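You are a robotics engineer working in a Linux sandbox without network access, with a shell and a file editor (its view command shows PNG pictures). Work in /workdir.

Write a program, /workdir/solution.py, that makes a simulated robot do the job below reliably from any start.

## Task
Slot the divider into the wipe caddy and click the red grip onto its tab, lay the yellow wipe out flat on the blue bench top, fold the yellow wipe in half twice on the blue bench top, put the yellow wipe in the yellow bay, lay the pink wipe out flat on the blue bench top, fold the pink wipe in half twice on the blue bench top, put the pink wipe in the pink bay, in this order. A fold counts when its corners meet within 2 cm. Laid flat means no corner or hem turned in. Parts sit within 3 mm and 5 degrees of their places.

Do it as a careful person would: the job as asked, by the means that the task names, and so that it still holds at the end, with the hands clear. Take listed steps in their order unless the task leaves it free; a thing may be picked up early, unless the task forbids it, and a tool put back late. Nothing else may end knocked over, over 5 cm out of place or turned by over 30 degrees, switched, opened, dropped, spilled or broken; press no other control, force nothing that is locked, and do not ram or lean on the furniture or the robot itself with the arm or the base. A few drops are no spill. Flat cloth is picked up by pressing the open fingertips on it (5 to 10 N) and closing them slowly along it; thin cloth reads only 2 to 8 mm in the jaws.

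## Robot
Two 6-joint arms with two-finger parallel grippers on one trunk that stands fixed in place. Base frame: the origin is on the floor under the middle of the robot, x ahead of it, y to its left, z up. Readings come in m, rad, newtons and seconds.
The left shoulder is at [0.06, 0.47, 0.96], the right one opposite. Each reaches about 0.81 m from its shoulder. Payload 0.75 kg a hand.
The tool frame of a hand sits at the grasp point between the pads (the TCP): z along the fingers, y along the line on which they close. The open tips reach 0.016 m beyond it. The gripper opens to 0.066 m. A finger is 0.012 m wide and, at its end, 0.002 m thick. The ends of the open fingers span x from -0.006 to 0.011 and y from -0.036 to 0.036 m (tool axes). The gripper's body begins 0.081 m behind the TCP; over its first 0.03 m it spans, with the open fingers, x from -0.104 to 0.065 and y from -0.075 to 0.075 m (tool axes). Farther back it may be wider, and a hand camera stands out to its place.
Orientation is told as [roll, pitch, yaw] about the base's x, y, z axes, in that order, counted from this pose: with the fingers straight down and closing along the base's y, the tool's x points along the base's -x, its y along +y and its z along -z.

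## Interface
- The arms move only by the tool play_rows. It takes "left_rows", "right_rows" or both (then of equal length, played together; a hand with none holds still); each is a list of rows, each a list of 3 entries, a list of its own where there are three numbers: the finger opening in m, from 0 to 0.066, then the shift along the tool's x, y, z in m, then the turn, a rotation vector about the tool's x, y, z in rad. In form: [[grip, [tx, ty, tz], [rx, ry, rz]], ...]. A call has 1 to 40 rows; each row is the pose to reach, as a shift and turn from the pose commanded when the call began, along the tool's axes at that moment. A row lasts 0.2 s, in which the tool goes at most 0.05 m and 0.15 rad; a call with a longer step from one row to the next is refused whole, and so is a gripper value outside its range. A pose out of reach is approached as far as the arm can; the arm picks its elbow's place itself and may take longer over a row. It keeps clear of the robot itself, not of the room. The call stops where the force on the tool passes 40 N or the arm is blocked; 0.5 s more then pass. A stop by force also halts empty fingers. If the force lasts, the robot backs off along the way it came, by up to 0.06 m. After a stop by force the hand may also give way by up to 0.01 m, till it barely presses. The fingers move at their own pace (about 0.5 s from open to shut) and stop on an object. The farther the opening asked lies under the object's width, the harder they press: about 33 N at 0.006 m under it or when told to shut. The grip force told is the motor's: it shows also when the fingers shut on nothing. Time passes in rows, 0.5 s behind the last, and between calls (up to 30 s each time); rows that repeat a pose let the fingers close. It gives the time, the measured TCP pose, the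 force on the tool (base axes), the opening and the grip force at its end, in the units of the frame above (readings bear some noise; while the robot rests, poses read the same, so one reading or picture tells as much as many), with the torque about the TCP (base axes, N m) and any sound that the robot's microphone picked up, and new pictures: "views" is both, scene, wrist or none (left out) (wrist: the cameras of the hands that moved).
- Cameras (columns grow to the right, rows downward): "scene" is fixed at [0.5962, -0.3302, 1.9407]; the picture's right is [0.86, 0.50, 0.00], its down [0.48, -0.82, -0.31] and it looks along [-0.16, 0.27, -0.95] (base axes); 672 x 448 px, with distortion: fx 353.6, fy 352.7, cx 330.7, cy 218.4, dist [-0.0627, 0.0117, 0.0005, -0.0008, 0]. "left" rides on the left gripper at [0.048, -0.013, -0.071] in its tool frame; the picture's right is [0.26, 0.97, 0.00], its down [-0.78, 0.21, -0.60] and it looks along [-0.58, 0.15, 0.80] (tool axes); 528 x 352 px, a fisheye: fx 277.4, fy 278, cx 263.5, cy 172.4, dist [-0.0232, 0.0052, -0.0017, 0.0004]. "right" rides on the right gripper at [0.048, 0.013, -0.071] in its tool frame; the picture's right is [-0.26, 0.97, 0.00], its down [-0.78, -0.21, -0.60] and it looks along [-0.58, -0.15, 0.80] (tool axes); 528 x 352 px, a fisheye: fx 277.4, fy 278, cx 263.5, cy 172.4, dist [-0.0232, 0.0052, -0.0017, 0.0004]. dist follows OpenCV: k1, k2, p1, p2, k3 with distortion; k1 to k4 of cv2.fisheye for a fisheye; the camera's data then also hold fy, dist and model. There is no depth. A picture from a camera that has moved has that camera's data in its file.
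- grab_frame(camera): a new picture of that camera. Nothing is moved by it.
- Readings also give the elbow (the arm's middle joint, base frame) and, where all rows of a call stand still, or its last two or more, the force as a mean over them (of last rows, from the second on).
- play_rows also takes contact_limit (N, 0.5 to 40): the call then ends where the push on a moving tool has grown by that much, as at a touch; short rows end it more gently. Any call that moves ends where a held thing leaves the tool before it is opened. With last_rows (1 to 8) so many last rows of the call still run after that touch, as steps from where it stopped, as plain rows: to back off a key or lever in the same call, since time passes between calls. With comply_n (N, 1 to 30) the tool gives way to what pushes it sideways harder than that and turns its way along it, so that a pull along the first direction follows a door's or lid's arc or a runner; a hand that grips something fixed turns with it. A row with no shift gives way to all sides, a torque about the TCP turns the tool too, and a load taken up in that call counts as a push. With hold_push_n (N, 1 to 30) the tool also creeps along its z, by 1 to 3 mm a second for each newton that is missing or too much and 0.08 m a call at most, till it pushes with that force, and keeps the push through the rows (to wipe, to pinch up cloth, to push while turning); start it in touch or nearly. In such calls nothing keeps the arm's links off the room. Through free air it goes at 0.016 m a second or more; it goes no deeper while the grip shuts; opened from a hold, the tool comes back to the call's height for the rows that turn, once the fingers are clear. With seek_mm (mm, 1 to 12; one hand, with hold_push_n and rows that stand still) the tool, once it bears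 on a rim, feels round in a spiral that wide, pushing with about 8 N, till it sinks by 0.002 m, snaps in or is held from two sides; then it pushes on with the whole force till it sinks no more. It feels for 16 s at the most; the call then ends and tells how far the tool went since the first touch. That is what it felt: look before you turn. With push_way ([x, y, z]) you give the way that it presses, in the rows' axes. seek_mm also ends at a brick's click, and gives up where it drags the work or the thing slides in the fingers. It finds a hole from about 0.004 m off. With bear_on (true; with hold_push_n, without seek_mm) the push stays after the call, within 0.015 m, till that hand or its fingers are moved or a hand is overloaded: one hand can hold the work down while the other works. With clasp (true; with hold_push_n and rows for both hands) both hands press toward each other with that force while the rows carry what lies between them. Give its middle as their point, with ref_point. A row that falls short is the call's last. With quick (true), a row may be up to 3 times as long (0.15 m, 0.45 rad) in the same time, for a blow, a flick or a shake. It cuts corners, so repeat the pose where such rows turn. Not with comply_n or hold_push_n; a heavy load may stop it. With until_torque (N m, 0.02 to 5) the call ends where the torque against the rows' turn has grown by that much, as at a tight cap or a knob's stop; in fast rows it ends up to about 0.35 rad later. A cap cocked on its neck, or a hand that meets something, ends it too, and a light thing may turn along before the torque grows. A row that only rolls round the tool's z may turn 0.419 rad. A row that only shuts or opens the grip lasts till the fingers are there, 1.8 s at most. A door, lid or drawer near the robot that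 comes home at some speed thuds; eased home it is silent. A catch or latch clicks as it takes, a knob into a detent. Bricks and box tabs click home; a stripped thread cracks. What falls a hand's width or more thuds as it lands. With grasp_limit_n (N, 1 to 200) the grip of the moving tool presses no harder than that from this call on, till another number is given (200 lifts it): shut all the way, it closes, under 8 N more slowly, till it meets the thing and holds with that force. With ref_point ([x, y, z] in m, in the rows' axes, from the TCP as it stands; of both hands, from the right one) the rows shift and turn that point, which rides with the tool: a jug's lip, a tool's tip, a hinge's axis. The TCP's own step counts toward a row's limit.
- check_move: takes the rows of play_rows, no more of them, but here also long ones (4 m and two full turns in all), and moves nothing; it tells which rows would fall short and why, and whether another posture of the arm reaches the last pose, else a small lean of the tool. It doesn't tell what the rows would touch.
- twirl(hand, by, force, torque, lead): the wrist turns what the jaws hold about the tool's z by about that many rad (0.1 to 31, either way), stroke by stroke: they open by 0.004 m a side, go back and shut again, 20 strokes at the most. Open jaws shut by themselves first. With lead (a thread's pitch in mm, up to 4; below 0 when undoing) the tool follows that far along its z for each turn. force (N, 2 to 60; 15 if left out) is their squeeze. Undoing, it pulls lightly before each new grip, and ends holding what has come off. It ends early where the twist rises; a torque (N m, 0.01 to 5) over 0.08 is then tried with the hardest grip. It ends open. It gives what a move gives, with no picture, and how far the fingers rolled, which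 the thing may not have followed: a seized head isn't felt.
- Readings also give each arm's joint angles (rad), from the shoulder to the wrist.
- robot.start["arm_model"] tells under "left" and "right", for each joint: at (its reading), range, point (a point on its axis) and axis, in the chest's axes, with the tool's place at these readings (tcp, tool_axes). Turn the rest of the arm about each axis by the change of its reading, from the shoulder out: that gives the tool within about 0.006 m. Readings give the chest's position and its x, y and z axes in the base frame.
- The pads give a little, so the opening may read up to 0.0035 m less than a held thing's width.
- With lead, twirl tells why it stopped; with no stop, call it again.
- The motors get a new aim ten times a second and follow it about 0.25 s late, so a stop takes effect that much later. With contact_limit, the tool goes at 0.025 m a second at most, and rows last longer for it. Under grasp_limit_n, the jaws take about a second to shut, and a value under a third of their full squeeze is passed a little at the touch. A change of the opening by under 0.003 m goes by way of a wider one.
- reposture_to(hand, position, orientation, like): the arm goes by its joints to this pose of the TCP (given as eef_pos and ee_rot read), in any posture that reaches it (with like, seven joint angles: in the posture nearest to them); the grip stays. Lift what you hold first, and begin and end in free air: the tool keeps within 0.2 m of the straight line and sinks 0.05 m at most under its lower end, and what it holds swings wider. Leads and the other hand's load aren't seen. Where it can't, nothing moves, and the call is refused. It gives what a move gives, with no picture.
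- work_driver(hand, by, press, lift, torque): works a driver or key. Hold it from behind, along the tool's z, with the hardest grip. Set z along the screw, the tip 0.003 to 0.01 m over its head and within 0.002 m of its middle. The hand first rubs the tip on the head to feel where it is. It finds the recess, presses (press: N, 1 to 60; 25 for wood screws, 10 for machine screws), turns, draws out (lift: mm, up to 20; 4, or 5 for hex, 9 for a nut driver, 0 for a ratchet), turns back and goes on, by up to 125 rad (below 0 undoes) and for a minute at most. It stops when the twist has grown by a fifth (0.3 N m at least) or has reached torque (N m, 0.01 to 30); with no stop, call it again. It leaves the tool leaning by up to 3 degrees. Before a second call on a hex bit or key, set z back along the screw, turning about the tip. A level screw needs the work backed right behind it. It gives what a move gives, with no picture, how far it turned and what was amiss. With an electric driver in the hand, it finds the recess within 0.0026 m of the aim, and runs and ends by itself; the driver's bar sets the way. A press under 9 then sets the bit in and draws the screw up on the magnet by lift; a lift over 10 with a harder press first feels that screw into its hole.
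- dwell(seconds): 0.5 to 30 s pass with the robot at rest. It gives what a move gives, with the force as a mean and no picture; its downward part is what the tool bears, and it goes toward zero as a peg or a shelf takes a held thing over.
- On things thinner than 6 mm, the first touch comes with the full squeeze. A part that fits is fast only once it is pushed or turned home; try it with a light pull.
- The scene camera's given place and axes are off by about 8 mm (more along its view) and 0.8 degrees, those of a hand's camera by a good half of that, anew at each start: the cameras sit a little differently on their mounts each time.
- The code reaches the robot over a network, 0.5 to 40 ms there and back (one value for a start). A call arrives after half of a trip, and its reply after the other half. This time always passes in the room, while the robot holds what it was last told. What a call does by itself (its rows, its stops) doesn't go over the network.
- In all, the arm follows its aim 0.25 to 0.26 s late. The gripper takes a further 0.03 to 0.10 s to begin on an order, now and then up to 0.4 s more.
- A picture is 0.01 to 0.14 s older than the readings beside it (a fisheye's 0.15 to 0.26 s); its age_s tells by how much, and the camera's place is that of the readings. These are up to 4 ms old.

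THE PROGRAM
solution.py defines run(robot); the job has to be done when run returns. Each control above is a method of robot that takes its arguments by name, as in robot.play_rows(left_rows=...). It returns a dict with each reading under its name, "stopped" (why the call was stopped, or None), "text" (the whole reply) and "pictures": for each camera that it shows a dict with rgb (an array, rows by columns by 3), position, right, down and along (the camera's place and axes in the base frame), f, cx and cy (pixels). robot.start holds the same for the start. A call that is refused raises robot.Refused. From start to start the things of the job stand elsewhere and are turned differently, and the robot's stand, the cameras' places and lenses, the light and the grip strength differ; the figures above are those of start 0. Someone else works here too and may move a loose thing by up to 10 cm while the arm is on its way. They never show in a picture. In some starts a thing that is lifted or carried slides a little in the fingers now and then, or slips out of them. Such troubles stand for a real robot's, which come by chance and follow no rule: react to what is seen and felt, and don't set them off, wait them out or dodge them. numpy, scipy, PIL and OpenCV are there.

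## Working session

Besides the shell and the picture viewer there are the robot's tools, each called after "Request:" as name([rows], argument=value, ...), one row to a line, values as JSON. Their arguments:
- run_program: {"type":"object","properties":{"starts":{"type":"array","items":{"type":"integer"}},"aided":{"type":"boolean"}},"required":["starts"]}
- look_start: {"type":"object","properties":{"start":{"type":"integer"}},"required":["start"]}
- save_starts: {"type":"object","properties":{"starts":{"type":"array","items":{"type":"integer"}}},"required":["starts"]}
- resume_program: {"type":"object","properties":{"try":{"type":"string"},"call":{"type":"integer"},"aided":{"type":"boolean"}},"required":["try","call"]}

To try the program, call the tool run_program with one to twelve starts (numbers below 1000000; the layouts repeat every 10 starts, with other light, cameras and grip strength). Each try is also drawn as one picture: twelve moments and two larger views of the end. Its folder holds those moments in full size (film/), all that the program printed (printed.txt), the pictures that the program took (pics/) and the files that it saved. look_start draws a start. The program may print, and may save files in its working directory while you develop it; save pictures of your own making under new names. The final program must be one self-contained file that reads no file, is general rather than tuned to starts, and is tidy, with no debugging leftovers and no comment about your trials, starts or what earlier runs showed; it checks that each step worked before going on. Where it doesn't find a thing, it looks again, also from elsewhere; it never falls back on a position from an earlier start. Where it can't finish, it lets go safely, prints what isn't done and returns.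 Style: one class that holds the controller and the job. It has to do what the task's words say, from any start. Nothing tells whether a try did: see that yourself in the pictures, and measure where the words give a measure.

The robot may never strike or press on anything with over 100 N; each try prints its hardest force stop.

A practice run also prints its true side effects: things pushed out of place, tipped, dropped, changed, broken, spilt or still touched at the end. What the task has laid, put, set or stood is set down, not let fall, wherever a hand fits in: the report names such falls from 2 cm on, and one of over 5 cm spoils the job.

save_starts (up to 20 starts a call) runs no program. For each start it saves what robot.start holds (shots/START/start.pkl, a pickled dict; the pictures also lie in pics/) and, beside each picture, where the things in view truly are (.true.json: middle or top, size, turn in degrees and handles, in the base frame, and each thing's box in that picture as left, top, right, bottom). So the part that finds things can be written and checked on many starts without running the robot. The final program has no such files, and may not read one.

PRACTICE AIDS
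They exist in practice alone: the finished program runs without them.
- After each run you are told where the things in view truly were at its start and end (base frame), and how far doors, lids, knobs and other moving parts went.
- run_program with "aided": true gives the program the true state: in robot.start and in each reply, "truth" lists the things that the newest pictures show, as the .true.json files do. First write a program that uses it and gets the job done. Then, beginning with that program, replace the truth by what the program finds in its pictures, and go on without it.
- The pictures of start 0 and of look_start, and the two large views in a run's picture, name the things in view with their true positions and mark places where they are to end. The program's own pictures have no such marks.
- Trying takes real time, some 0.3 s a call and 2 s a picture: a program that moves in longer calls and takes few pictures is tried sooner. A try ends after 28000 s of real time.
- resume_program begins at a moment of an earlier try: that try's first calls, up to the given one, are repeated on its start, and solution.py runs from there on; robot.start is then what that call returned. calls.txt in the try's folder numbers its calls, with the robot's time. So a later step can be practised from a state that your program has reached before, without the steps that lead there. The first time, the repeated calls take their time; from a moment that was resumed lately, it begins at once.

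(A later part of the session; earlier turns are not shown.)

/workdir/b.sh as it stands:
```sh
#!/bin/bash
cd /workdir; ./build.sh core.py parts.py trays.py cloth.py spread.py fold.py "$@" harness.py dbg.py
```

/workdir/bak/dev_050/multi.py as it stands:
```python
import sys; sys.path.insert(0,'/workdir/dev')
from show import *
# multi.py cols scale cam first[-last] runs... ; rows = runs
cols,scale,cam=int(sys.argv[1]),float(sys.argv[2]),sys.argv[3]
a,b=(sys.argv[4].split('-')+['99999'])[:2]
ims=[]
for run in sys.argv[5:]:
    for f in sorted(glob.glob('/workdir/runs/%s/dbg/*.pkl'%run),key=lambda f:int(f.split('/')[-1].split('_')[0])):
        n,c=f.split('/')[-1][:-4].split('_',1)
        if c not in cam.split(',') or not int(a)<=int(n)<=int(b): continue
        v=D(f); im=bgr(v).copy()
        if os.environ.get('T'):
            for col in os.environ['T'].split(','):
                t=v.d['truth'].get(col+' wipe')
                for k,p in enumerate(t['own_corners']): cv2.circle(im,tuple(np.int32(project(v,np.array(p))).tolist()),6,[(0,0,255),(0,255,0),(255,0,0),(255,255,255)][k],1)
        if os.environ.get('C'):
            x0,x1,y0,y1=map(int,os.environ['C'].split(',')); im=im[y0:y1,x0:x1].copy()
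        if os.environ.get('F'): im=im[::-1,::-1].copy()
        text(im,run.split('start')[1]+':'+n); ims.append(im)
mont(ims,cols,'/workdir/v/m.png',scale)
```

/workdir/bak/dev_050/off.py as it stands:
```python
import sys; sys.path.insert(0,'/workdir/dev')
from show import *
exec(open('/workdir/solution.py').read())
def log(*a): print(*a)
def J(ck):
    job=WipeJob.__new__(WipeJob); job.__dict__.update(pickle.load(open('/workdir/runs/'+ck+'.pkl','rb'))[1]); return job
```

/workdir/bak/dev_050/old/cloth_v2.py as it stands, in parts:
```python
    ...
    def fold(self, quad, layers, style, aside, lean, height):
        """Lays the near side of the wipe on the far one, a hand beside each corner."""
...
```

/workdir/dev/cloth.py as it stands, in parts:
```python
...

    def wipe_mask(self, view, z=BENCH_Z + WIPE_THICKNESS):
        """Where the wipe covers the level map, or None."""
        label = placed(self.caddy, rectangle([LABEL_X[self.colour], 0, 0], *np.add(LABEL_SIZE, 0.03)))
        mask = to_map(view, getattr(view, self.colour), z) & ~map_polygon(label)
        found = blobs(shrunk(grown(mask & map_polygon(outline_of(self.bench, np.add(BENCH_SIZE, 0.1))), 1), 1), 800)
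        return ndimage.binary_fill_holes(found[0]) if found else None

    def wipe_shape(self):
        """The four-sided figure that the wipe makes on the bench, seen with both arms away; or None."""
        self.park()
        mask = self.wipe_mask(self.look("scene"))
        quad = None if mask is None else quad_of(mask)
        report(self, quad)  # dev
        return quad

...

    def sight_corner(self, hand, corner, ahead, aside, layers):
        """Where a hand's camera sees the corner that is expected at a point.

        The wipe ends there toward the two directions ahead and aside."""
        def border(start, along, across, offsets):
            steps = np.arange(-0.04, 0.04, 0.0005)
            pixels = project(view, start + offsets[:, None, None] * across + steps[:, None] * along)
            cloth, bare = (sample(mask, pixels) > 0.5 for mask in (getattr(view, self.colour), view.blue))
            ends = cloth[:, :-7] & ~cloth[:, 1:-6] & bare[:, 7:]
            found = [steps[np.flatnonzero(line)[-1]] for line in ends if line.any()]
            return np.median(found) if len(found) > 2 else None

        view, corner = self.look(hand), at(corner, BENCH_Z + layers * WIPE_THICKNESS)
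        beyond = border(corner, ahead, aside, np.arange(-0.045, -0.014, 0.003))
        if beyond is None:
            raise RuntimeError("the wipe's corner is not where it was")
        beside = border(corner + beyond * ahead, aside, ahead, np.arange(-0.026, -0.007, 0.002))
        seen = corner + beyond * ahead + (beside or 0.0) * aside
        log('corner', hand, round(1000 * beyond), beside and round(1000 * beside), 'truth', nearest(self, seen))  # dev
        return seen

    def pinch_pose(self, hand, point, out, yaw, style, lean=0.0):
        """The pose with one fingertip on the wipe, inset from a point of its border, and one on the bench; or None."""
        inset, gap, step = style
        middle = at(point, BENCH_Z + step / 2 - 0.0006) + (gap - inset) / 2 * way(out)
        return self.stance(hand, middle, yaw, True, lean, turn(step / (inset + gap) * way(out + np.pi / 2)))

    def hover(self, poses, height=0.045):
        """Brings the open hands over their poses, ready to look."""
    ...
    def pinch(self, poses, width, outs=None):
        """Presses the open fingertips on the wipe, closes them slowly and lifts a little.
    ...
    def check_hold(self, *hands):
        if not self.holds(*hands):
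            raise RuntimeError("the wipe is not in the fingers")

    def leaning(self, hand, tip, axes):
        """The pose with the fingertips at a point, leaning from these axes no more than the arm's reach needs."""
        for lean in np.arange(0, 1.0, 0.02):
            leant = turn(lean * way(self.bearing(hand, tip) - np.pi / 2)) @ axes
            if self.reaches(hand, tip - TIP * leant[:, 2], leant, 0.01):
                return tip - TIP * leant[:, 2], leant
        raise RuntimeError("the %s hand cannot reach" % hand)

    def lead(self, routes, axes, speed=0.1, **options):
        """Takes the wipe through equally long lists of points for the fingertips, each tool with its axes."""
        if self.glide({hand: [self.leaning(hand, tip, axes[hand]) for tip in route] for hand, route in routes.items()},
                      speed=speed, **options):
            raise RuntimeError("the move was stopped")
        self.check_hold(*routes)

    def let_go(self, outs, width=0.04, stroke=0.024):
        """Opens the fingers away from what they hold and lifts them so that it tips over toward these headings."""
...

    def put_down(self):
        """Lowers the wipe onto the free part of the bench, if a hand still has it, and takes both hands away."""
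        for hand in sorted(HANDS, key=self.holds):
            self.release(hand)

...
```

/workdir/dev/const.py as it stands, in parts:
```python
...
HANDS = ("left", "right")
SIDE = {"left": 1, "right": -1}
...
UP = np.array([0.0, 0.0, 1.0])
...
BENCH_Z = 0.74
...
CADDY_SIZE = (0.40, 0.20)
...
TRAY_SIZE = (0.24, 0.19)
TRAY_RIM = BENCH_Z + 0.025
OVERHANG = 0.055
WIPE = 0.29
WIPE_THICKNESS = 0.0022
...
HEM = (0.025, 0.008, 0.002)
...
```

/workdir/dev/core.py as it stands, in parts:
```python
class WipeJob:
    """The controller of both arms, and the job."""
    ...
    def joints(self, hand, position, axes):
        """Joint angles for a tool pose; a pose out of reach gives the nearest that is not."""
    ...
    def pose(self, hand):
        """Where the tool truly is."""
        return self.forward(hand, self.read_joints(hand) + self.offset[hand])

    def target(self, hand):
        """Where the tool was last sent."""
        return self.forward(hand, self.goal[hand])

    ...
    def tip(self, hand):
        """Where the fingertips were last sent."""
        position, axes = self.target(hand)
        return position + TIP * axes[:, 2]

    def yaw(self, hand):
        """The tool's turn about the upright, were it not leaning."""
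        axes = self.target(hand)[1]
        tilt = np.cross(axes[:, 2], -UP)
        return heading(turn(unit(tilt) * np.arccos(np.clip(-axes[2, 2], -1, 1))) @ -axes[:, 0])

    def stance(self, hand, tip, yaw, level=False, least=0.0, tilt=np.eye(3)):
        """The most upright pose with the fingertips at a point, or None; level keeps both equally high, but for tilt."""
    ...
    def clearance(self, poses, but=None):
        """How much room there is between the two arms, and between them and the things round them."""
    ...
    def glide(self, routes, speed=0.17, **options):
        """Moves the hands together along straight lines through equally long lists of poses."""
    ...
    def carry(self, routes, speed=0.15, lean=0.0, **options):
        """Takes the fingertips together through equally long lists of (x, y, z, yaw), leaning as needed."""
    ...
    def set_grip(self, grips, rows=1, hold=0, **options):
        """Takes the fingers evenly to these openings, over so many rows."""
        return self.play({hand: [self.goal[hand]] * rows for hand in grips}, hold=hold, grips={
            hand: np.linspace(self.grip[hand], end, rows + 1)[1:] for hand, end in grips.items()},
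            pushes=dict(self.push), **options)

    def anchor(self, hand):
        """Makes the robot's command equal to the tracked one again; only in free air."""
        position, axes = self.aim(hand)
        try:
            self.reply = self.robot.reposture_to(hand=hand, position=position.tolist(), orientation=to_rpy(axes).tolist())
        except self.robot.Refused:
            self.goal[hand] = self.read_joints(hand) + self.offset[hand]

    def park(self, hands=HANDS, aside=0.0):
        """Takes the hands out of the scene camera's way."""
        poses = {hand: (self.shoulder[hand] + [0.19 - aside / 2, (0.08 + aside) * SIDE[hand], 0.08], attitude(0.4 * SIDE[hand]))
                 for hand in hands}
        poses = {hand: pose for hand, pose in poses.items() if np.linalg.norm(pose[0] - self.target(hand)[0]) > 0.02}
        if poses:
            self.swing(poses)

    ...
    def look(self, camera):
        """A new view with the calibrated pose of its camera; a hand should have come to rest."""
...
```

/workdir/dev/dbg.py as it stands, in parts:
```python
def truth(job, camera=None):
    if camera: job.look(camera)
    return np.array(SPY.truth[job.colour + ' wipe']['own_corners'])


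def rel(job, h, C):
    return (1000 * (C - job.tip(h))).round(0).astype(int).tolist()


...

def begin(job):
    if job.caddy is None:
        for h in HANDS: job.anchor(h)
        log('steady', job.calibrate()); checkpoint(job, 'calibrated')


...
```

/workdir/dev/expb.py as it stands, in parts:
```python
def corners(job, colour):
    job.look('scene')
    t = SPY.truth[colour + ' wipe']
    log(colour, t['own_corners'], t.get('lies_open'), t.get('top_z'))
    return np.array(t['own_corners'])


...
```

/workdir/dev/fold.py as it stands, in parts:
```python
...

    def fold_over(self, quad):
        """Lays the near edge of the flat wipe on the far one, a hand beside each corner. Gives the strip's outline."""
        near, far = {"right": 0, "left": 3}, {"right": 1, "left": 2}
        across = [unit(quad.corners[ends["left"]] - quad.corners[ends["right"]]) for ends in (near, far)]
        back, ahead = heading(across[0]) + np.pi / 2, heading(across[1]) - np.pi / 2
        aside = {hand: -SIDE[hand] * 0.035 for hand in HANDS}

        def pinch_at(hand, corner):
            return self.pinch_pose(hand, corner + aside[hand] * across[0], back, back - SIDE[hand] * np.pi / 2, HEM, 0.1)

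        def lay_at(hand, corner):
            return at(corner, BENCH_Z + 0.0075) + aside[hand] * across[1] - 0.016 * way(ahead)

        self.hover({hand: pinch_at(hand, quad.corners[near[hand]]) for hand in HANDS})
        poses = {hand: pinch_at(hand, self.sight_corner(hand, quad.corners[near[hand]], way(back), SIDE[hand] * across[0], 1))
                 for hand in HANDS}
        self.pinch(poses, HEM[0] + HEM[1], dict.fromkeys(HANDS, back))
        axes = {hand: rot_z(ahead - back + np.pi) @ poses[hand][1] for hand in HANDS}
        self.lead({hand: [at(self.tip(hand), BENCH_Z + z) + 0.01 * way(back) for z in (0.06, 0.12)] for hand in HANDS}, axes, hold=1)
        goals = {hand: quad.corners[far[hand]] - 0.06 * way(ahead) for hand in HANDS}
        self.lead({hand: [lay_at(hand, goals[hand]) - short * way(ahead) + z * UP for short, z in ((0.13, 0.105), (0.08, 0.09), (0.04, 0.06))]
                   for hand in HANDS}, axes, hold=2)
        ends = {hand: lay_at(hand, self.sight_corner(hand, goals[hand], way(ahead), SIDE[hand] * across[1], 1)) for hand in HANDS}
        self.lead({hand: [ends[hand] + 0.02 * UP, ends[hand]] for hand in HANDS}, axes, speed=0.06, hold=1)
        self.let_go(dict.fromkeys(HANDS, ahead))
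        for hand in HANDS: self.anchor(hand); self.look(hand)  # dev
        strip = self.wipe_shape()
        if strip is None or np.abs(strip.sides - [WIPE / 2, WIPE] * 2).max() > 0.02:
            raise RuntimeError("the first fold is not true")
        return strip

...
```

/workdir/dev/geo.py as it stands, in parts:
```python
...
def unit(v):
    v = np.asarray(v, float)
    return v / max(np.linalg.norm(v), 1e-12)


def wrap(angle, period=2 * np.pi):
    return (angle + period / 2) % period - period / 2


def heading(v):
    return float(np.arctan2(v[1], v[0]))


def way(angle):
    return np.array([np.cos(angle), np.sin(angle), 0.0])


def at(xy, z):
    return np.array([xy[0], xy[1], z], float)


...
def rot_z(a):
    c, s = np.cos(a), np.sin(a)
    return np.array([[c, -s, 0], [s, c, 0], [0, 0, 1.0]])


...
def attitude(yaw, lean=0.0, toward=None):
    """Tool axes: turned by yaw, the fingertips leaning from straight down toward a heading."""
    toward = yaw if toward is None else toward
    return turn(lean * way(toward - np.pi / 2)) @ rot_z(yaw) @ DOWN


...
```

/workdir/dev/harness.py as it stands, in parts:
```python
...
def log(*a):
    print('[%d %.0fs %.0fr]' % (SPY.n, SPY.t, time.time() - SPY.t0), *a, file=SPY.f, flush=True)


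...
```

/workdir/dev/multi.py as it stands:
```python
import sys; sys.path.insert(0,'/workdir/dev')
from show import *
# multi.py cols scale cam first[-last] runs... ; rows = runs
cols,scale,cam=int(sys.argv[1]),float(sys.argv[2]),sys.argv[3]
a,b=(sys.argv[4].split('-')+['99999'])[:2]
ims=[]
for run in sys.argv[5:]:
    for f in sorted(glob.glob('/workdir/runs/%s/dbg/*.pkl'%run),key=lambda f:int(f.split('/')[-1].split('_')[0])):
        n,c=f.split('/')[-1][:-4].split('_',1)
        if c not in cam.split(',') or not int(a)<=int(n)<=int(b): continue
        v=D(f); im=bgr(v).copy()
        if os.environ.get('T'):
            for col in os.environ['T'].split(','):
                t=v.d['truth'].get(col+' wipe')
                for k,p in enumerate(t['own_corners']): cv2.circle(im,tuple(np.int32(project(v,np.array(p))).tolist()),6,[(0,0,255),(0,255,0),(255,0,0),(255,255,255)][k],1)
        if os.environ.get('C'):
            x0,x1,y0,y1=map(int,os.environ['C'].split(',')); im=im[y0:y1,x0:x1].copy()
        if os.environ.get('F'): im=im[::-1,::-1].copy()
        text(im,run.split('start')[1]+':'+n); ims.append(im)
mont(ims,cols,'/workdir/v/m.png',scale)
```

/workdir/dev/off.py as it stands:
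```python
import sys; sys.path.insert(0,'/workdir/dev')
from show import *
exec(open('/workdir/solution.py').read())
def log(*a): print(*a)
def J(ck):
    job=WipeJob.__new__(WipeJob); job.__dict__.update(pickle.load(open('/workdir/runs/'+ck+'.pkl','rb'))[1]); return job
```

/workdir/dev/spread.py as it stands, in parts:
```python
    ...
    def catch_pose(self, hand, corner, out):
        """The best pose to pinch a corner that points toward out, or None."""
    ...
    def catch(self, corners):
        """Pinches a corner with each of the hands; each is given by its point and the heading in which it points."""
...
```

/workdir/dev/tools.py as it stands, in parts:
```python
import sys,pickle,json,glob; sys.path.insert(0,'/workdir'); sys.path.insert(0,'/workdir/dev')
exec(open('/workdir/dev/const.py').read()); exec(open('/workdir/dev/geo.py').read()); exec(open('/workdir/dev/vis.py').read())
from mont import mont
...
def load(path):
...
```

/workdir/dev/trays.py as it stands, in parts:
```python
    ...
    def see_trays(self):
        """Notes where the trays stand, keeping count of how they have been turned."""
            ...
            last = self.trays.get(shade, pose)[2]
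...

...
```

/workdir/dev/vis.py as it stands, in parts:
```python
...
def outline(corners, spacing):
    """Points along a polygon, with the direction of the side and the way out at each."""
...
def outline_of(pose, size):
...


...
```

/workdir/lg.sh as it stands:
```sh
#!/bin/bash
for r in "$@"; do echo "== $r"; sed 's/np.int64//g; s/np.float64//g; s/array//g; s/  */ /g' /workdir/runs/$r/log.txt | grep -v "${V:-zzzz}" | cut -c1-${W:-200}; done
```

View /workdir/v/m.png

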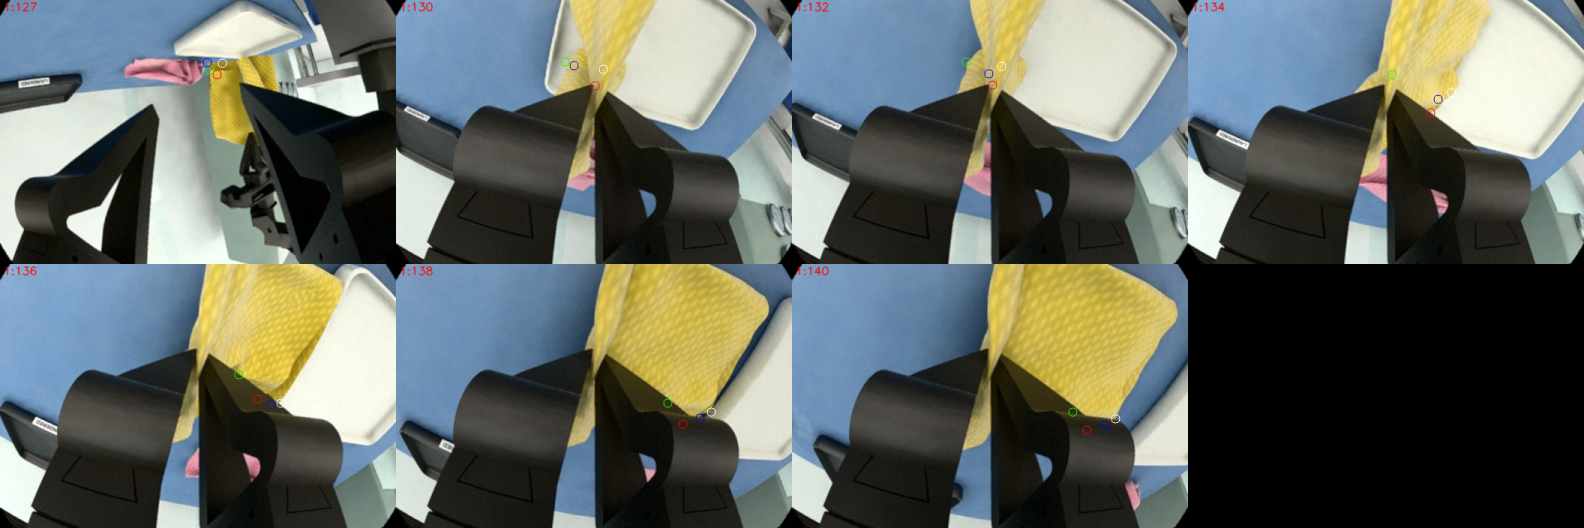

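```bash
cd /workdir; cat > cmd.txt <<'E'
job.colour='yellow'; self=job
hand, tray = "left", self.trays["white"]
square = wrap(tray[2], np.pi / 2)
ahead = way(square - np.pi / 2)
rim = at(tray, BENCH_Z) + np.max((outline_of(tray, TRAY_SIZE) - at(tray, BENCH_Z)) @ ahead) * ahead
axes = {hand: self.target(hand)[1]}
self.park(['right'])
for past,z in ((-0.09,0.16),(-0.05,0.135),(-0.02,0.125),(0.02,0.12),(0.06,0.11),(0.10,0.08),(0.14,0.045),(0.19,0.035)):
    self.lead({hand: [rim + past * ahead + z * UP]}, axes, hold=1)
    log(past,z,(1000*(truth(self,'left')-rim)@rot_z(square)).round().astype(int).tolist())
E
```

```text
(no output)
```

Request:
resume_program(try="052_start1", call=126, aided=true)

```text
start 1: the program ran to its end; ended at 277 s after 17 calls; force stops 0; side effects: wp pink tub was pushed out of place; wp yellow is still touched; picture: runs/053_start1/film.png
truly, at the start (base frame, m): divider middle [0.543, -0.45, 0.779], turned 6.0 degrees; red grip middle [0.417, -0.503, 0.751], turned -1.0 degrees; yellow wipe middle [0.339, 0.402, 0.763], its own corners [[0.313, 0.513, 0.745], [0.333, 0.418, 0.745], [0.443, 0.306, 0.77], [0.256, 0.418, 0.745]], 28% lying open; blue bench top top [0.51, 0.05, 0.74], turned -90.0 degrees; yellow bay top [0.355, -0.25, 0.744], turned -90.0 degrees; pink wipe middle [0.567, 0.41, 0.758], its own corners [[0.59, 0.487, 0.741], [0.525, 0.414, 0.741], [0.534, 0.272, 0.744], [0.682, 0.458, 0.741]], 32% lying open; pink bay top [0.555, -0.25, 0.744], turned -90.0 degrees; wipe caddy middle [0.455, -0.25, 0.76], turned -90.0 degrees; white wash tray middle [0.343, 0.409, 0.752], turned -81.0 degrees; black wash tray middle [0.498, 0.059, 0.752], turned -142.0 degrees
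truly, at the end (base frame, m): divider middle [0.543, -0.45, 0.779], turned 6.0 degrees; red grip middle [0.417, -0.503, 0.751], turned -1.0 degrees; yellow wipe middle [0.389, 0.15, 0.756], its own corners [[0.447, 0.227, 0.745], [0.442, 0.212, 0.741], [0.435, 0.241, 0.741], [0.421, 0.242, 0.747]], 23% lying open; blue bench top top [0.51, 0.05, 0.74], turned -90.0 degrees; yellow bay top [0.355, -0.25, 0.744], turned -90.0 degrees; pink wipe middle [0.567, 0.41, 0.758], its own corners [[0.59, 0.487, 0.741], [0.525, 0.414, 0.741], [0.534, 0.272, 0.744], [0.682, 0.458, 0.741]], 32% lying open; pink bay top [0.555, -0.25, 0.744], turned -90.0 degrees; white wash tray middle [0.343, 0.409, 0.752], turned -81.0 degrees; black wash tray middle [0.709, 0.058, 0.752], turned -90.0 degrees; wipe caddy middle [0.455, -0.25, 0.76], turned -90.0 degrees; divider rest middle [0.543, -0.45, 0.752], turned 6.0 degrees
```

```bash
cd /workdir; R=$(ls runs | tail -1); V='STATE\|QUAD\|trays\|fit_c' W=260 ./lg.sh $R
```

```text
== 053_start1
[0 259s 0r] resumed ['/workdir/runs/052_start1/ck_126.pkl'] ((0.00020000000000000573), '/workdir/runs/052_start1/ck_126.pkl')
[129 268s 26r] -0.09 0.16 [[58, 100, 38], [37, 61, 34], [49, 71, 16], [43, 106, 19]]
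[131 269s 31r] -0.05 0.135 [[59, 67, 13], [42, 24, 9], [62, 64, 5], [42, 87, 5]]
[133 270s 35r] -0.02 0.125 [[59, 51, 7], [46, 8, 5], [61, 58, 5], [45, 76, 5]]
[135 271s 41r] 0.02 0.12 [[61, 27, 6], [47, 8, 5], [58, 46, 5], [44, 53, 6]]
[137 273s 46r] 0.06 0.11 [[65, 23, 22], [54, 17, 18], [56, 32, 5], [41, 37, 8]]
[139 274s 53r] 0.1 0.08 [[73, -22, 2], [62, -36, 1], [63, -4, 1], [50, 0, 5]]
[141 275s 59r] 0.14 0.045 [[70, -32, 4], [62, -46, 1], [61, -15, 1], [48, -12, 7]]
[143 277s 64r] 0.19 0.035 [[70, -75, 5], [62, -88, 1], [60, -59, 1], [47, -55, 7]]
```

```bash
cd /workdir; python3 - <<'E'
p='/workdir/dev/fold.py'; s=open(p).read()
a=s.index('    def fold_over'); b=s.index('        for hand in HANDS: self.anchor(hand); self.look(hand)  # dev')
s=s[:a]+'''    def fold_over(self, quad):
        """Lays the far corners of the flat wipe on the near ones. Gives the strip's outline."""
        near, far = {"right": 0, "left": 3}, {"right": 1, "left": 2}
        self.catch({hand: (quad.corners[far[hand]], quad.outs[far[hand]]) for hand in HANDS})
        log('held', [rel(self, h, truth(self, 'scene'))  for h in HANDS])  # dev
        starts = {hand: np.r_[at(self.tip(hand), BENCH_Z), self.yaw(hand)] for hand in HANDS}

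        def route(hand, corner, marks):
            end = at(corner, BENCH_Z) - P['inset'] * way(quad.outs[near[hand]])
            spin = wrap(quad.outs[near[hand]] - self.inward[hand] - starts[hand][3])
            return [starts[hand] + np.r_[share * (end - starts[hand][:3]) + z * UP, min(1.6 * share, 1) * spin] for share, z in marks]

        self.carry({hand: route(hand, quad.corners[near[hand]], P['up']) for hand in HANDS}, lean=P['lean'], speed=0.1, hold=2)
        self.check_hold(*HANDS)
        across = unit(quad.corners[3] - quad.corners[0])
        seen = {hand: self.sight_corner(hand, quad.corners[near[hand]], np.cross(UP, across), SIDE[hand] * across, 1) for hand in HANDS}
        self.carry({hand: route(hand, seen[hand], P['down']) for hand in HANDS}, lean=P['lean'], speed=0.06, hold=2)
        self.check_hold(*HANDS)
        log('laid', [rel(self, h, truth(self, h))  for h in HANDS], [(1000 * (self.pose(h)[0] - self.target(h)[0])).round() for h in HANDS])  # dev
        self.slip_off(HANDS)
'''+s[b:]
open(p,'w').write(s)
p='/workdir/dev/cloth.py'; s=open(p).read()
s=s.replace('''    def put_down(self):''','''    def slip_off(self, hands):
        """Opens leaning fingers and draws them back from what they hold, so that it sinks flat."""
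        self.set_grip(dict.fromkeys(hands, 0.022), rows=2, hold=1)
        poses = {hand: self.target(hand) for hand in hands}
        self.glide({hand: [(position - back * unit(axes[:, 2] * [1, 1, 0]) + up * UP, axes) for back, up in P['off']]
                    for hand, (position, axes) in poses.items()}, speed=0.07)

    def put_down(self):''')
open(p,'w').write(s)
p='/workdir/dev/dbg.py'; s=open(p).read()
s=s.replace('def begin(job):',"""P = dict(inset=0.022, lean=0.55, up=((0.08, 0.05), (0.22, 0.095), (0.45, 0.118), (0.68, 0.095)), down=((0.86, 0.06), (1.0, 0.025)), off=((0.02, 0.008), (0.025, 0.07)))


def begin(job):""")
open(p,'w').write(s)
p='/workdir/dev/const.py'; s=open(p).read()
import re
s=re.sub(r'COMB = .*','COMB = ((-0.08, 0.16), (-0.04, 0.133), (0.02, 0.12), (0.06, 0.11), (0.10, 0.08), (0.14, 0.045), (0.19, 0.035))',s)
open(p,'w').write(s)
E
./b.sh; cat > cmd.txt <<'E'
job.colour='yellow'
job.see_trays(); job.wall = outline_of(job.caddy, CADDY_SIZE)[:, 1].max(); job.site = np.array([0.28, job.wall + 0.185, BENCH_Z])
job.fold_over(job.wipe_shape())
E
```

```text
(no output)
```

Request:
resume_program(try="025_start7", call=186, aided=true)

```text
start 7: the program ran to its end; ended at 290 s after 2 calls; force stops 0; side effects: none; picture: runs/054_start7/film.png
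truly, at the start (base frame, m): divider middle [0.628, -0.429, 0.779], turned 9.0 degrees; red grip middle [0.444, -0.522, 0.751], turned 74.0 degrees; yellow wipe middle [0.341, 0.409, 0.764], its own corners [[0.316, 0.518, 0.745], [0.33, 0.421, 0.745], [0.439, 0.32, 0.774], [0.283, 0.446, 0.745]], 21% lying open; blue bench top top [0.51, 0.05, 0.74], turned -90.0 degrees; yellow bay top [0.355, -0.25, 0.744], turned -90.0 degrees; pink wipe middle [0.558, 0.413, 0.764], its own corners [[0.588, 0.489, 0.741], [0.534, 0.406, 0.741], [0.537, 0.286, 0.741], [0.667, 0.435, 0.759]], 24% lying open; pink bay top [0.555, -0.25, 0.744], turned -90.0 degrees; white wash tray middle [0.35, 0.426, 0.752], turned -85.0 degrees; black wash tray middle [0.67, 0.303, 0.752], turned -83.0 degrees
truly, at the end (base frame, m): divider middle [0.628, -0.429, 0.779], turned 9.0 degrees; red grip middle [0.444, -0.522, 0.751], turned 74.0 degrees; yellow wipe middle [0.424, 0.016, 0.741], its own corners [[0.28, -0.127, 0.741], [0.565, -0.125, 0.741], [0.573, 0.155, 0.746], [0.283, 0.158, 0.755]], 100% lying open; blue bench top top [0.51, 0.05, 0.74], turned -90.0 degrees; yellow bay top [0.357, -0.252, 0.744], turned -91.0 degrees; pink wipe middle [0.558, 0.413, 0.764], its own corners [[0.588, 0.489, 0.741], [0.534, 0.406, 0.741], [0.537, 0.286, 0.741], [0.667, 0.435, 0.759]], 24% lying open; pink bay top [0.557, -0.255, 0.744], turned -91.0 degrees; white wash tray middle [0.35, 0.426, 0.752], turned -85.0 degrees
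```

```bash
cd /workdir; R=$(ls runs | tail -1); V='trays\|fit_c\|CHECK' W=260 ./lg.sh $R; T=yellow python3 dev/multi.py 4 0.72 left,right,scene 187 $R
```

```text
== 054_start7
[0 289s 0r] resumed ['/workdir/runs/025_start7/ck_186.pkl'] ((0.03300000000000011), '/workdir/runs/051_start1/ck_150.pkl')
[188 289s 2r] STATE yellow [[280, -127, 1], [565, -125, 1], [573, 155, 6], [283, 158, 15]] open 1.0 top 15 sides [285, 285, 280, 290] xy 407 3d 407
[188 289s 2r] QUAD ([[274, -132], [566, -131], [564, 160], [274, 160]], 'sides', [292, 291, 290, 293], 'gaps', [9, 9, 6, 5], 'bends', [3, 2, 2, 2])
[188 289s 2r] Traceback (most recent call last):
 File "solution.py", line 1813, in run
 exec(open('/workdir/cmd.txt').read(), {**globals(), 'job': job, 'start': start})
 ~~~~^^^^^^^^^^^^^^^^^^^^^^^^^^^^^^^^^^^^^^^^^^^^^^^^^^^^^^^^^^^^^^^^^^^^^^^^^^^^
 File "<string>", line 3, in <module>
 File "solution.py", line 1597, in fold_over
 self.catch({hand: (quad.corners[far[hand]], quad.outs[far[hand]]) for hand in HANDS})
 ~~~~~~~~~~^^^^^^^^^^^^^^^^^^^^^^^^^^^^^^^^^^^^^^^^^^^^^^^^^^^^^^^^^^^^^^^^^^^^^^^^^^^
 File "solution.py", line 1436, in catch
 self.hover({hand: self.catch_pose(hand, *corner)[0] for hand, corner in corners.items()})
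 ~~~~~~~~~~~~~~~^^^^^^^^^^^^^^^
 File "solution.py", line 1431, in catch_pose
 raise RuntimeError("the wipe's corner is out of reach")
RuntimeError: the wipe's corner is out of reach
```

View /workdir/v/m.png

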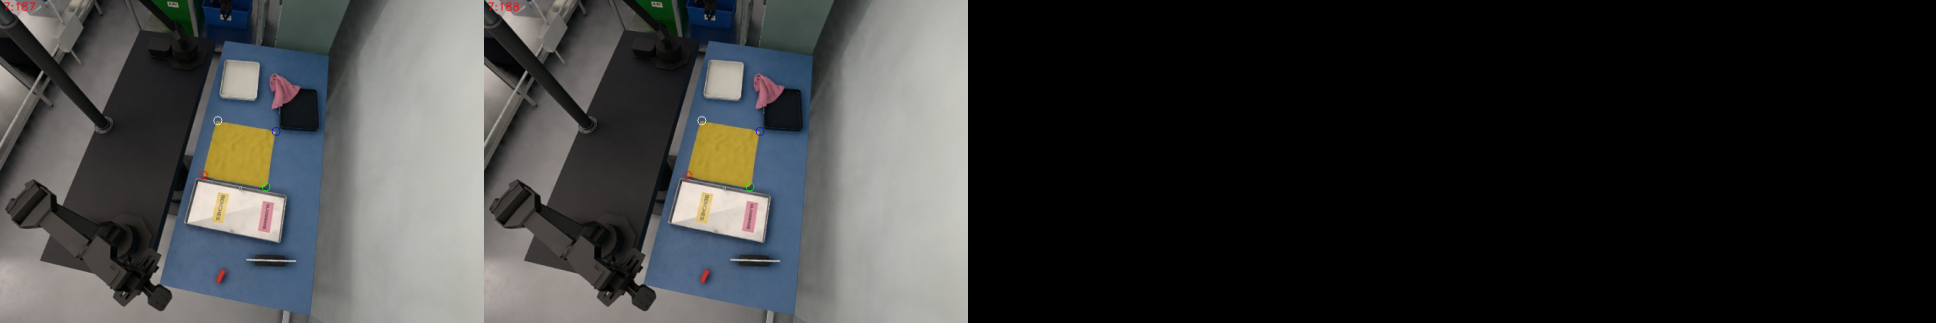

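```bash
cd /workdir; cat > dev/t_far.py <<'E'
exec(open('/workdir/dev/off.py').read())
st=pickle.load(open('/workdir/shots/0/start.pkl','rb'))
for b in ((0.51,0.05),(0.56,0.10),(0.46,0),(0.56,0.05),(0.56,0.15)):
    job=WipeJob(SimpleNamespace(start=st)); job.bench=np.r_[b,0]; job.caddy=job.bench+[-0.055,-0.3,0]
    job.goal={h:job.joints(h,job.shoulder[h]+[0.19,0.08*SIDE[h],0.08],attitude(0.4*SIDE[h])) for h in HANDS}
    print(b)
    for x in (0.565,0.585,0.605):
        row=[]
        for m in (0.02,0.03,0.04,0.05,0.06,0.08):
            cell=''
            for h,y in (('right',m),('left',m+0.29)):
                try:
                    pose,out=job.catch_pose(h,np.array([x,b[1]-0.2+y,0.742]),SIDE[h]*np.pi/4)
                    cell+='%s%.2f/%+.1f/%2d '%(h[0],np.arccos(-pose[1][2,2]),out-SIDE[h]*np.pi/4,1000*job.clearance({h:pose})) if h=='right' else ''
                except RuntimeError: cell+=h[0]+'------------ '
            row.append(cell)
        print('  ',x,'|'.join(row))
E
python3 dev/t_far.py; python3 - <<'E'
import cv2,glob,numpy as np
ims=[cv2.imread(glob.glob('/workdir/shots/%d/**/*scene*.png'%s,recursive=True)[0])[:, 250:620] for s in (9,2,4)]
ims.append(cv2.resize(cv2.imread(sorted(glob.glob('/workdir/runs/052_start1/pics/*right*.png'))[-1])[::-1,::-1],(672,448)))
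cv2.imwrite('/workdir/v/m.png',np.hstack(ims))
E
```

```text
(0.51, 0.05)
   0.565 r------------ |r------------ |r0.19/+0.0/ 6 |r0.21/+0.0/10 |r0.25/+0.0/15 |r0.31/+0.0/21 
   0.585 r------------ |r------------ |r------------ |r0.29/+0.0/ 7 |r0.33/+0.0/10 |r0.38/+0.0/13 
   0.605 r------------ |r------------ |r------------ |r0.38/-0.5/ 5 |r0.40/-0.2/ 8 |r0.48/-0.2/16 
(0.56, 0.1)
   0.565 r------------ |r------------ |r------------ |r------------ |r0.40/-0.2/ 8 |r0.48/-0.2/16 
   0.585 r------------ |r------------ |r------------ |r------------ |r0.54/-0.5/ 7 |r0.58/-0.2/ 9 
   0.605 r------------ |r------------ |r------------ |r------------ |r------------ |r------------ 
(0.46, 0)
   0.565 r------------ |r0.06/+0.0/ 5 |r0.07/+0.0/10 |r0.10/+0.0/15 |r0.12/+0.0/21 |r0.15/+0.0/35 
   0.585 r------------ |r------------ |r0.13/+0.0/ 7 |r0.17/+0.0/12 |r0.19/+0.0/18 |r0.25/+0.0/26 
   0.605 r------------ |r------------ |r0.23/+0.0/ 5 |r0.25/+0.0/ 9 |r0.27/+0.0/15 |r0.33/+0.0/19 
(0.56, 0.05)
   0.565 r------------ |r------------ |r0.19/+0.0/ 6 |r0.21/+0.0/10 |r0.25/+0.0/15 |r0.31/+0.0/21 
   0.585 r------------ |r------------ |r------------ |r0.29/+0.0/ 7 |r0.33/+0.0/10 |r0.38/+0.0/13 
   0.605 r------------ |r------------ |r------------ |r0.38/-0.5/ 5 |r0.40/-0.2/ 8 |r0.48/-0.2/16 
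(0.56, 0.15)
   0.565 r------------ |r------------ |r------------ |r------------ |r------------ |r------------ 
   0.585 r------------ |r------------ |r------------ |r------------ |r------------ |r------------ 
   0.605 r------------ |r------------ |r------------ |r------------ |r------------ |r------------ 
```

View /workdir/v/m.png

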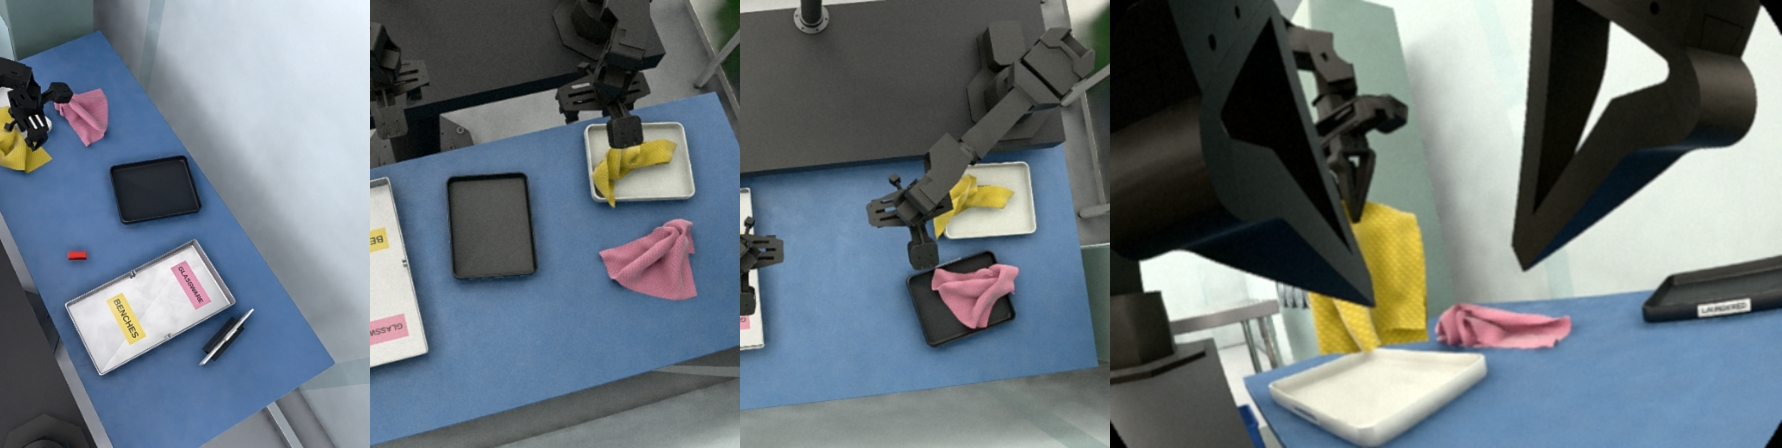

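```bash
cd /workdir; sed -i 's/OVERHANG = 0.055/OVERHANG = 0.008/' dev/const.py; ls runs/050_start1/dbg | sed -n '/^09[0-9]\|^1[01][0-9]/p' | tr '\n' ' '; T=yellow python3 dev/multi.py 4 0.75 left,right,scene 94-116 050_start1
```

```text
094_scene.pkl 098_left.pkl 099_right.pkl 106_left.pkl 107_right.pkl 112_left.pkl 114_right.pkl 116_scene.pkl 
```

View /workdir/v/m.png

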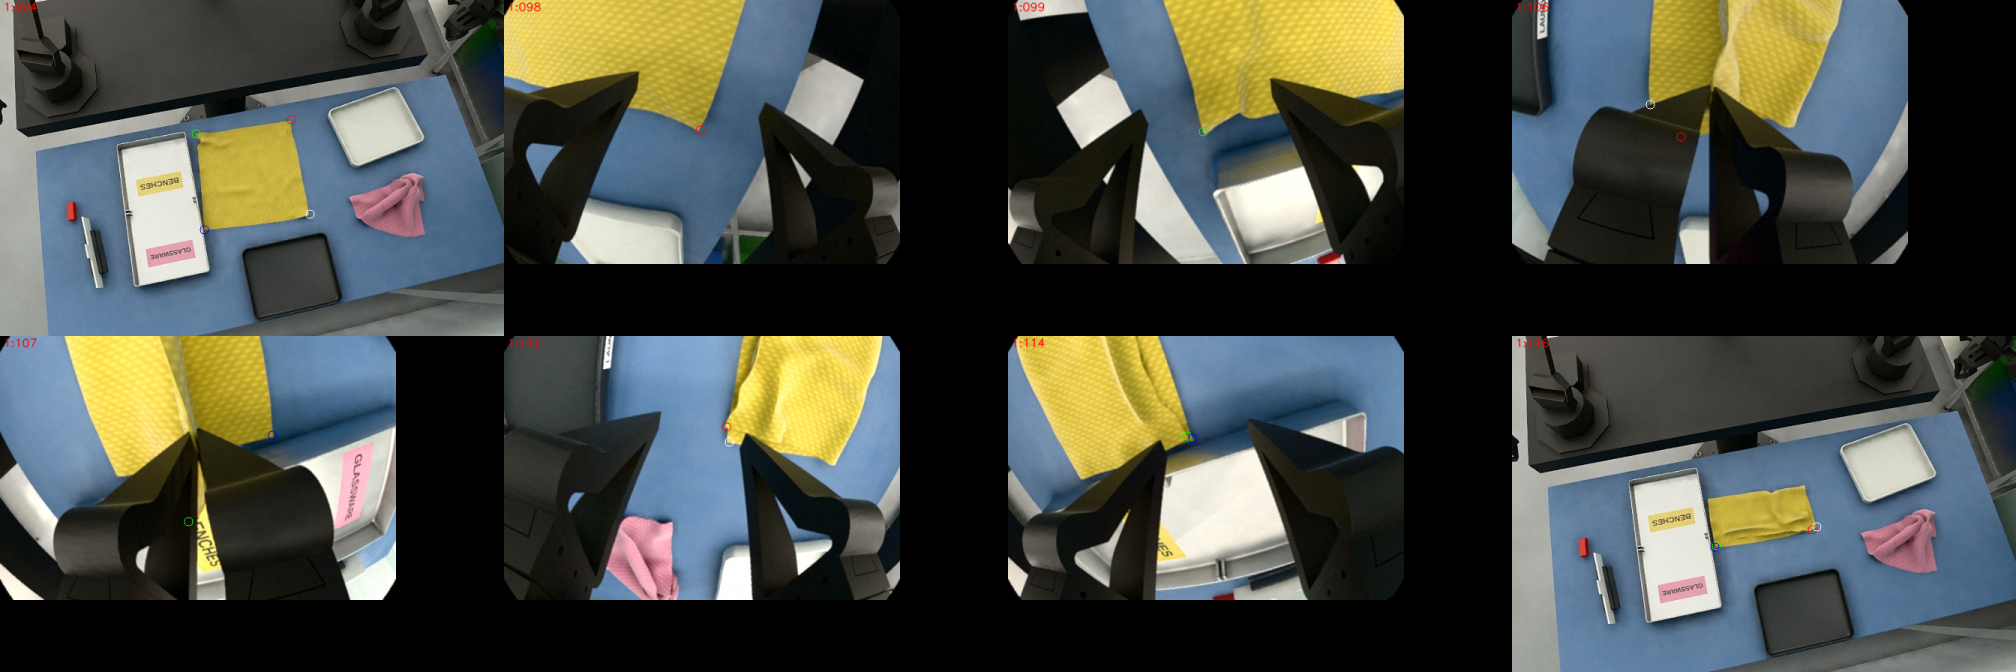

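```bash
cd /workdir; ./b.sh; cat > dev/t_far.py <<'E'
exec(open('/workdir/dev/off.py').read())
st=pickle.load(open('/workdir/shots/0/start.pkl','rb'))
for b in ((0.51,0.05),(0.56,0.10),(0.56,0.15)):
    job=WipeJob(SimpleNamespace(start=st)); job.bench=np.r_[b,0]; job.caddy=job.bench+[-0.055,-0.3,0]
    print(b)
    for m in (0.04,0.06):
      for x in (0.30,0.44,0.46,0.48,0.50):
        tip=np.array([x,b[1]-0.2+m+0.035,0.762 if x>0.4 else 0.741]); row=[]
        for yaw in (-np.pi/2,np.pi/2):
            for kind in (0,1):
                try:
                    pose=job.leaning('right',tip,attitude(yaw)) if kind else job.stance('right',tip,yaw,True)
                    row.append('%.2f/%3d'%(np.arccos(-pose[1][2,2]),1000*job.clearance({'right':pose})))
                except Exception: row.append('--------')
        print('  ',m,x,' '.join(row))
E
python3 dev/t_far.py
```

```text
(0.51, 0.05)
   0.04 0.3 0.00/ 47 0.00/ 47 0.00/ 36 0.00/ 36
   0.04 0.44 0.00/ 60 0.00/ 60 0.00/ 55 0.00/ 55
   0.04 0.46 0.00/ 60 0.00/ 60 0.00/ 55 0.00/ 55
   0.04 0.48 0.00/ 60 0.00/ 60 0.00/ 55 0.00/ 55
   0.04 0.5 0.04/ 58 0.00/ 60 0.04/ 52 0.00/ 55
   0.06 0.3 0.00/ 49 0.00/ 49 0.00/ 47 0.00/ 47
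   0.06 0.44 0.00/ 70 0.00/ 70 0.00/ 64 0.00/ 64
   0.06 0.46 0.00/ 70 0.00/ 70 0.00/ 64 0.00/ 64
   0.06 0.48 0.04/ 66 0.00/ 70 0.04/ 60 0.00/ 64
   0.06 0.5 0.14/ 56 0.06/ 66 0.14/ 51 0.06/ 60
(0.56, 0.1)
   0.04 0.3 0.00/ 48 0.00/ 48 0.00/ 36 0.00/ 36
   0.04 0.44 0.00/ 60 0.00/ 60 0.00/ 55 0.00/ 55
   0.04 0.46 0.08/ 57 0.04/ 58 0.08/ 49 0.04/ 53
   0.04 0.48 0.18/ 37 0.10/ 54 0.18/ 41 0.10/ 49
   0.04 0.5 0.28/ 21 0.16/ 45 0.28/ 33 0.16/ 45
   0.06 0.3 0.00/ 49 0.00/ 49 0.00/ 47 0.00/ 47
   0.06 0.44 0.10/ 60 0.04/ 67 0.10/ 55 0.04/ 61
   0.06 0.46 0.18/ 52 0.12/ 60 0.18/ 47 0.12/ 55
   0.06 0.48 0.28/ 38 0.18/ 56 0.28/ 38 0.18/ 51
   0.06 0.5 0.38/ 23 0.24/ 51 0.38/ 29 0.24/ 47
(0.56, 0.15)
   0.04 0.3 0.00/ 48 0.00/ 48 0.00/ 36 0.00/ 36
   0.04 0.44 0.24/ 46 0.16/ 54 0.24/ 36 0.16/ 45
   0.04 0.46 0.32/ 27 0.22/ 52 0.32/ 30 0.22/ 41
   0.04 0.48 0.42/  4 0.28/ 39 0.42/ 23 0.28/ 37
   0.04 0.5 0.54/-13 0.36/ 24 0.54/ 13 0.36/ 31
   0.06 0.3 0.00/ 49 0.00/ 49 0.00/ 47 0.00/ 47
   0.06 0.44 0.34/ 35 0.24/ 50 0.34/ 32 0.24/ 45
   0.06 0.46 0.42/ 25 0.30/ 44 0.42/ 25 0.30/ 41
   0.06 0.48 0.54/  8 0.36/ 39 0.54/ 13 0.36/ 36
   0.06 0.5 0.72/-13 0.44/ 31 0.72/ -3 0.44/ 29
```

```bash
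cd /workdir; python3 - <<'E'
p='/workdir/dev/fold.py'; s=open(p).read()
a=s.index('    def fold_over'); b=s.index('        for hand in HANDS: self.anchor(hand); self.look(hand)  # dev')
s=s[:a]+'''    def fold_over(self, quad):
        """Lays the near edge of the flat wipe on the far one, a hand beside each corner. Gives the strip's outline."""
        near, far = {"right": 0, "left": 3}, {"right": 1, "left": 2}
        across = unit(quad.corners[3] - quad.corners[0])
        back = heading(across) + np.pi / 2

        def pinch_at(hand, corner):
            return self.pinch_pose(hand, corner - SIDE[hand] * P['aside'] * across, back, back - SIDE[hand] * np.pi / 2, HEM, 0.1)

        self.hover({hand: pinch_at(hand, quad.corners[near[hand]]) for hand in HANDS})
        poses = {hand: pinch_at(hand, self.sight_corner(hand, quad.corners[near[hand]], way(back), SIDE[hand] * across))
                 for hand in HANDS}
        self.pinch(poses, HEM[0] + HEM[1], dict.fromkeys(HANDS, back))
        axes = {hand: poses[hand][1] for hand in HANDS}
        self.lead({hand: [at(self.tip(hand), BENCH_Z + z) + 0.01 * way(back) for z in (0.06, 0.12)] for hand in HANDS}, axes, hold=2)
        goals = {hand: quad.corners[far[hand]] + 0.09 * way(back) for hand in HANDS}
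        for marks in P['arc']:
            goals = {hand: self.sight_corner(hand, goals[hand], -way(back), SIDE[hand] * across) for hand in HANDS}
            along = unit(goals["left"] - goals["right"])
            ahead = np.cross(along, UP)
            self.lead({hand: [at(goals[hand], BENCH_Z + z) - SIDE[hand] * (P['aside'] - 0.0015) * along - short * ahead for short, z in marks]
                       for hand in HANDS}, {hand: rot_z(heading(along) - heading(across)) @ axes[hand] for hand in HANDS}, speed=0.08, hold=2)
        log('laid', [rel(self, h, truth(self, h))  for h in HANDS], [(1000 * (self.pose(h)[0] - self.target(h)[0])).round() for h in HANDS])  # dev
        self.let_go(dict.fromkeys(HANDS, heading(ahead)))
'''+s[b:]
open(p,'w').write(s)
p='/workdir/dev/cloth.py'; s=open(p).read()
s=s.replace("def sight_corner(self, hand, corner, ahead, aside, layers):","def sight_corner(self, hand, corner, ahead, aside):").replace("BENCH_Z + layers * WIPE_THICKNESS","BENCH_Z + WIPE_THICKNESS")
open(p,'w').write(s)
p='/workdir/dev/dbg.py'; s=open(p).read()
import re
s=re.sub(r'P = dict.*',"P = dict(aside=0.035, arc=(((0.135, 0.10), (0.09, 0.068)), ((0.055, 0.04), (0.025, 0.02))), off=((0.02, 0.008), (0.025, 0.07)))",s)
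open(p,'w').write(s)
E
./b.sh
```

```text
(no output)
```

Request:
resume_program(try="050_start1", call=94, aided=true)

```text
start 1: the program ran to its end; ended at 210 s after 14 calls; force stops 0; side effects: wp pink tub was pushed out of place; wp yellow is still touched; picture: runs/055_start1/film.png
truly, at the start (base frame, m): divider middle [0.543, -0.45, 0.779], turned 6.0 degrees; red grip middle [0.417, -0.503, 0.751], turned -1.0 degrees; yellow wipe middle [0.339, 0.402, 0.763], its own corners [[0.313, 0.513, 0.745], [0.333, 0.418, 0.745], [0.443, 0.306, 0.77], [0.256, 0.418, 0.745]], 28% lying open; blue bench top top [0.51, 0.05, 0.74], turned -90.0 degrees; yellow bay top [0.355, -0.25, 0.744], turned -90.0 degrees; pink wipe middle [0.567, 0.41, 0.758], its own corners [[0.59, 0.487, 0.741], [0.525, 0.414, 0.741], [0.534, 0.272, 0.744], [0.682, 0.458, 0.741]], 32% lying open; pink bay top [0.555, -0.25, 0.744], turned -90.0 degrees; wipe caddy middle [0.455, -0.25, 0.76], turned -90.0 degrees; white wash tray middle [0.343, 0.409, 0.752], turned -81.0 degrees; black wash tray middle [0.498, 0.059, 0.752], turned -142.0 degrees
truly, at the end (base frame, m): divider middle [0.543, -0.45, 0.779], turned 6.0 degrees; red grip middle [0.417, -0.503, 0.751], turned -1.0 degrees; yellow wipe middle [0.37, 0.014, 0.775], its own corners [[0.279, 0.159, 0.863], [0.282, -0.128, 0.872], [0.496, -0.138, 0.741], [0.501, 0.155, 0.751]], 75% lying open; blue bench top top [0.51, 0.05, 0.74], turned -90.0 degrees; yellow bay top [0.355, -0.25, 0.744], turned -90.0 degrees; pink wipe middle [0.567, 0.41, 0.758], its own corners [[0.59, 0.487, 0.741], [0.525, 0.414, 0.741], [0.534, 0.272, 0.744], [0.682, 0.458, 0.741]], 32% lying open; pink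 bay top [0.555, -0.25, 0.744], turned -90.0 degrees; wipe caddy middle [0.455, -0.25, 0.76], turned -90.0 degrees; white wash tray middle [0.343, 0.409, 0.752], turned -81.0 degrees; black wash tray middle [0.709, 0.058, 0.752], turned -90.0 degrees
```

```bash
cd /workdir; R=$(ls runs | tail -1); V='trays\|fit_c\|CHECK' W=260 ./lg.sh $R; T=yellow python3 dev/multi.py 4 0.72 left,right,scene 106 $R
```

```text
== 055_start1
[0 193s 0r] resumed ['/workdir/runs/050_start1/ck_94.pkl'] ((0.00019999999999997797), '/workdir/runs/050_start1/ck_94.pkl')
[96 193s 2r] STATE yellow [[273, 163, 7], [260, -123, 10], [541, -149, 1], [561, 146, 10]] open 0.97 top 19 sides [289, 286, 282, 296] xy 411 3d 411
[96 193s 2r] QUAD ([[262, -122], [542, -151], [568, 144], [273, 159]], 'sides', [281, 295, 295, 282], 'gaps', [0, 2, 8, 3], 'bends', [4, 3, 4, 3])
[100 202s 8r] corner left 3 4 truth (0, [3, 0, 7])
[101 202s 9r] corner right 1 0 truth (1, [-1, -1, 10])
[102 204s 11r] down {'left': ([-1.4, 0.5, 0.2], (0.12)), 'right': ([-0.1, -1.4, 1.5], (0.12))}
[105 208s 21r] pinched [0.0024, 0.0022]
[107 210s 27r] corner left 26 9 truth (3, [-3, 0, 11])
[108 210s 27r] Traceback (most recent call last):
 File "solution.py", line 1817, in run
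 exec(open('/workdir/cmd.txt').read(), {**globals(), 'job': job, 'start': start})
 ~~~~^^^^^^^^^^^^^^^^^^^^^^^^^^^^^^^^^^^^^^^^^^^^^^^^^^^^^^^^^^^^^^^^^^^^^^^^^^^^
 File "<string>", line 3, in <module>
 File "solution.py", line 1611, in fold_over
 goals = {hand: self.sight_corner(hand, goals[hand], -way(back), SIDE[hand] * across) for hand in HANDS}
 ~~~~~~~~~~~~~~~~~^^^^^^^^^^^^^^^^^^^^^^^^^^^^^^^^^^^^^^^^^^^^^^^^^^^^
 File "solution.py", line 1301, in sight_corner
 raise RuntimeError("the wipe's corner is not where it was")
RuntimeError: the wipe's corner is not where it was
```

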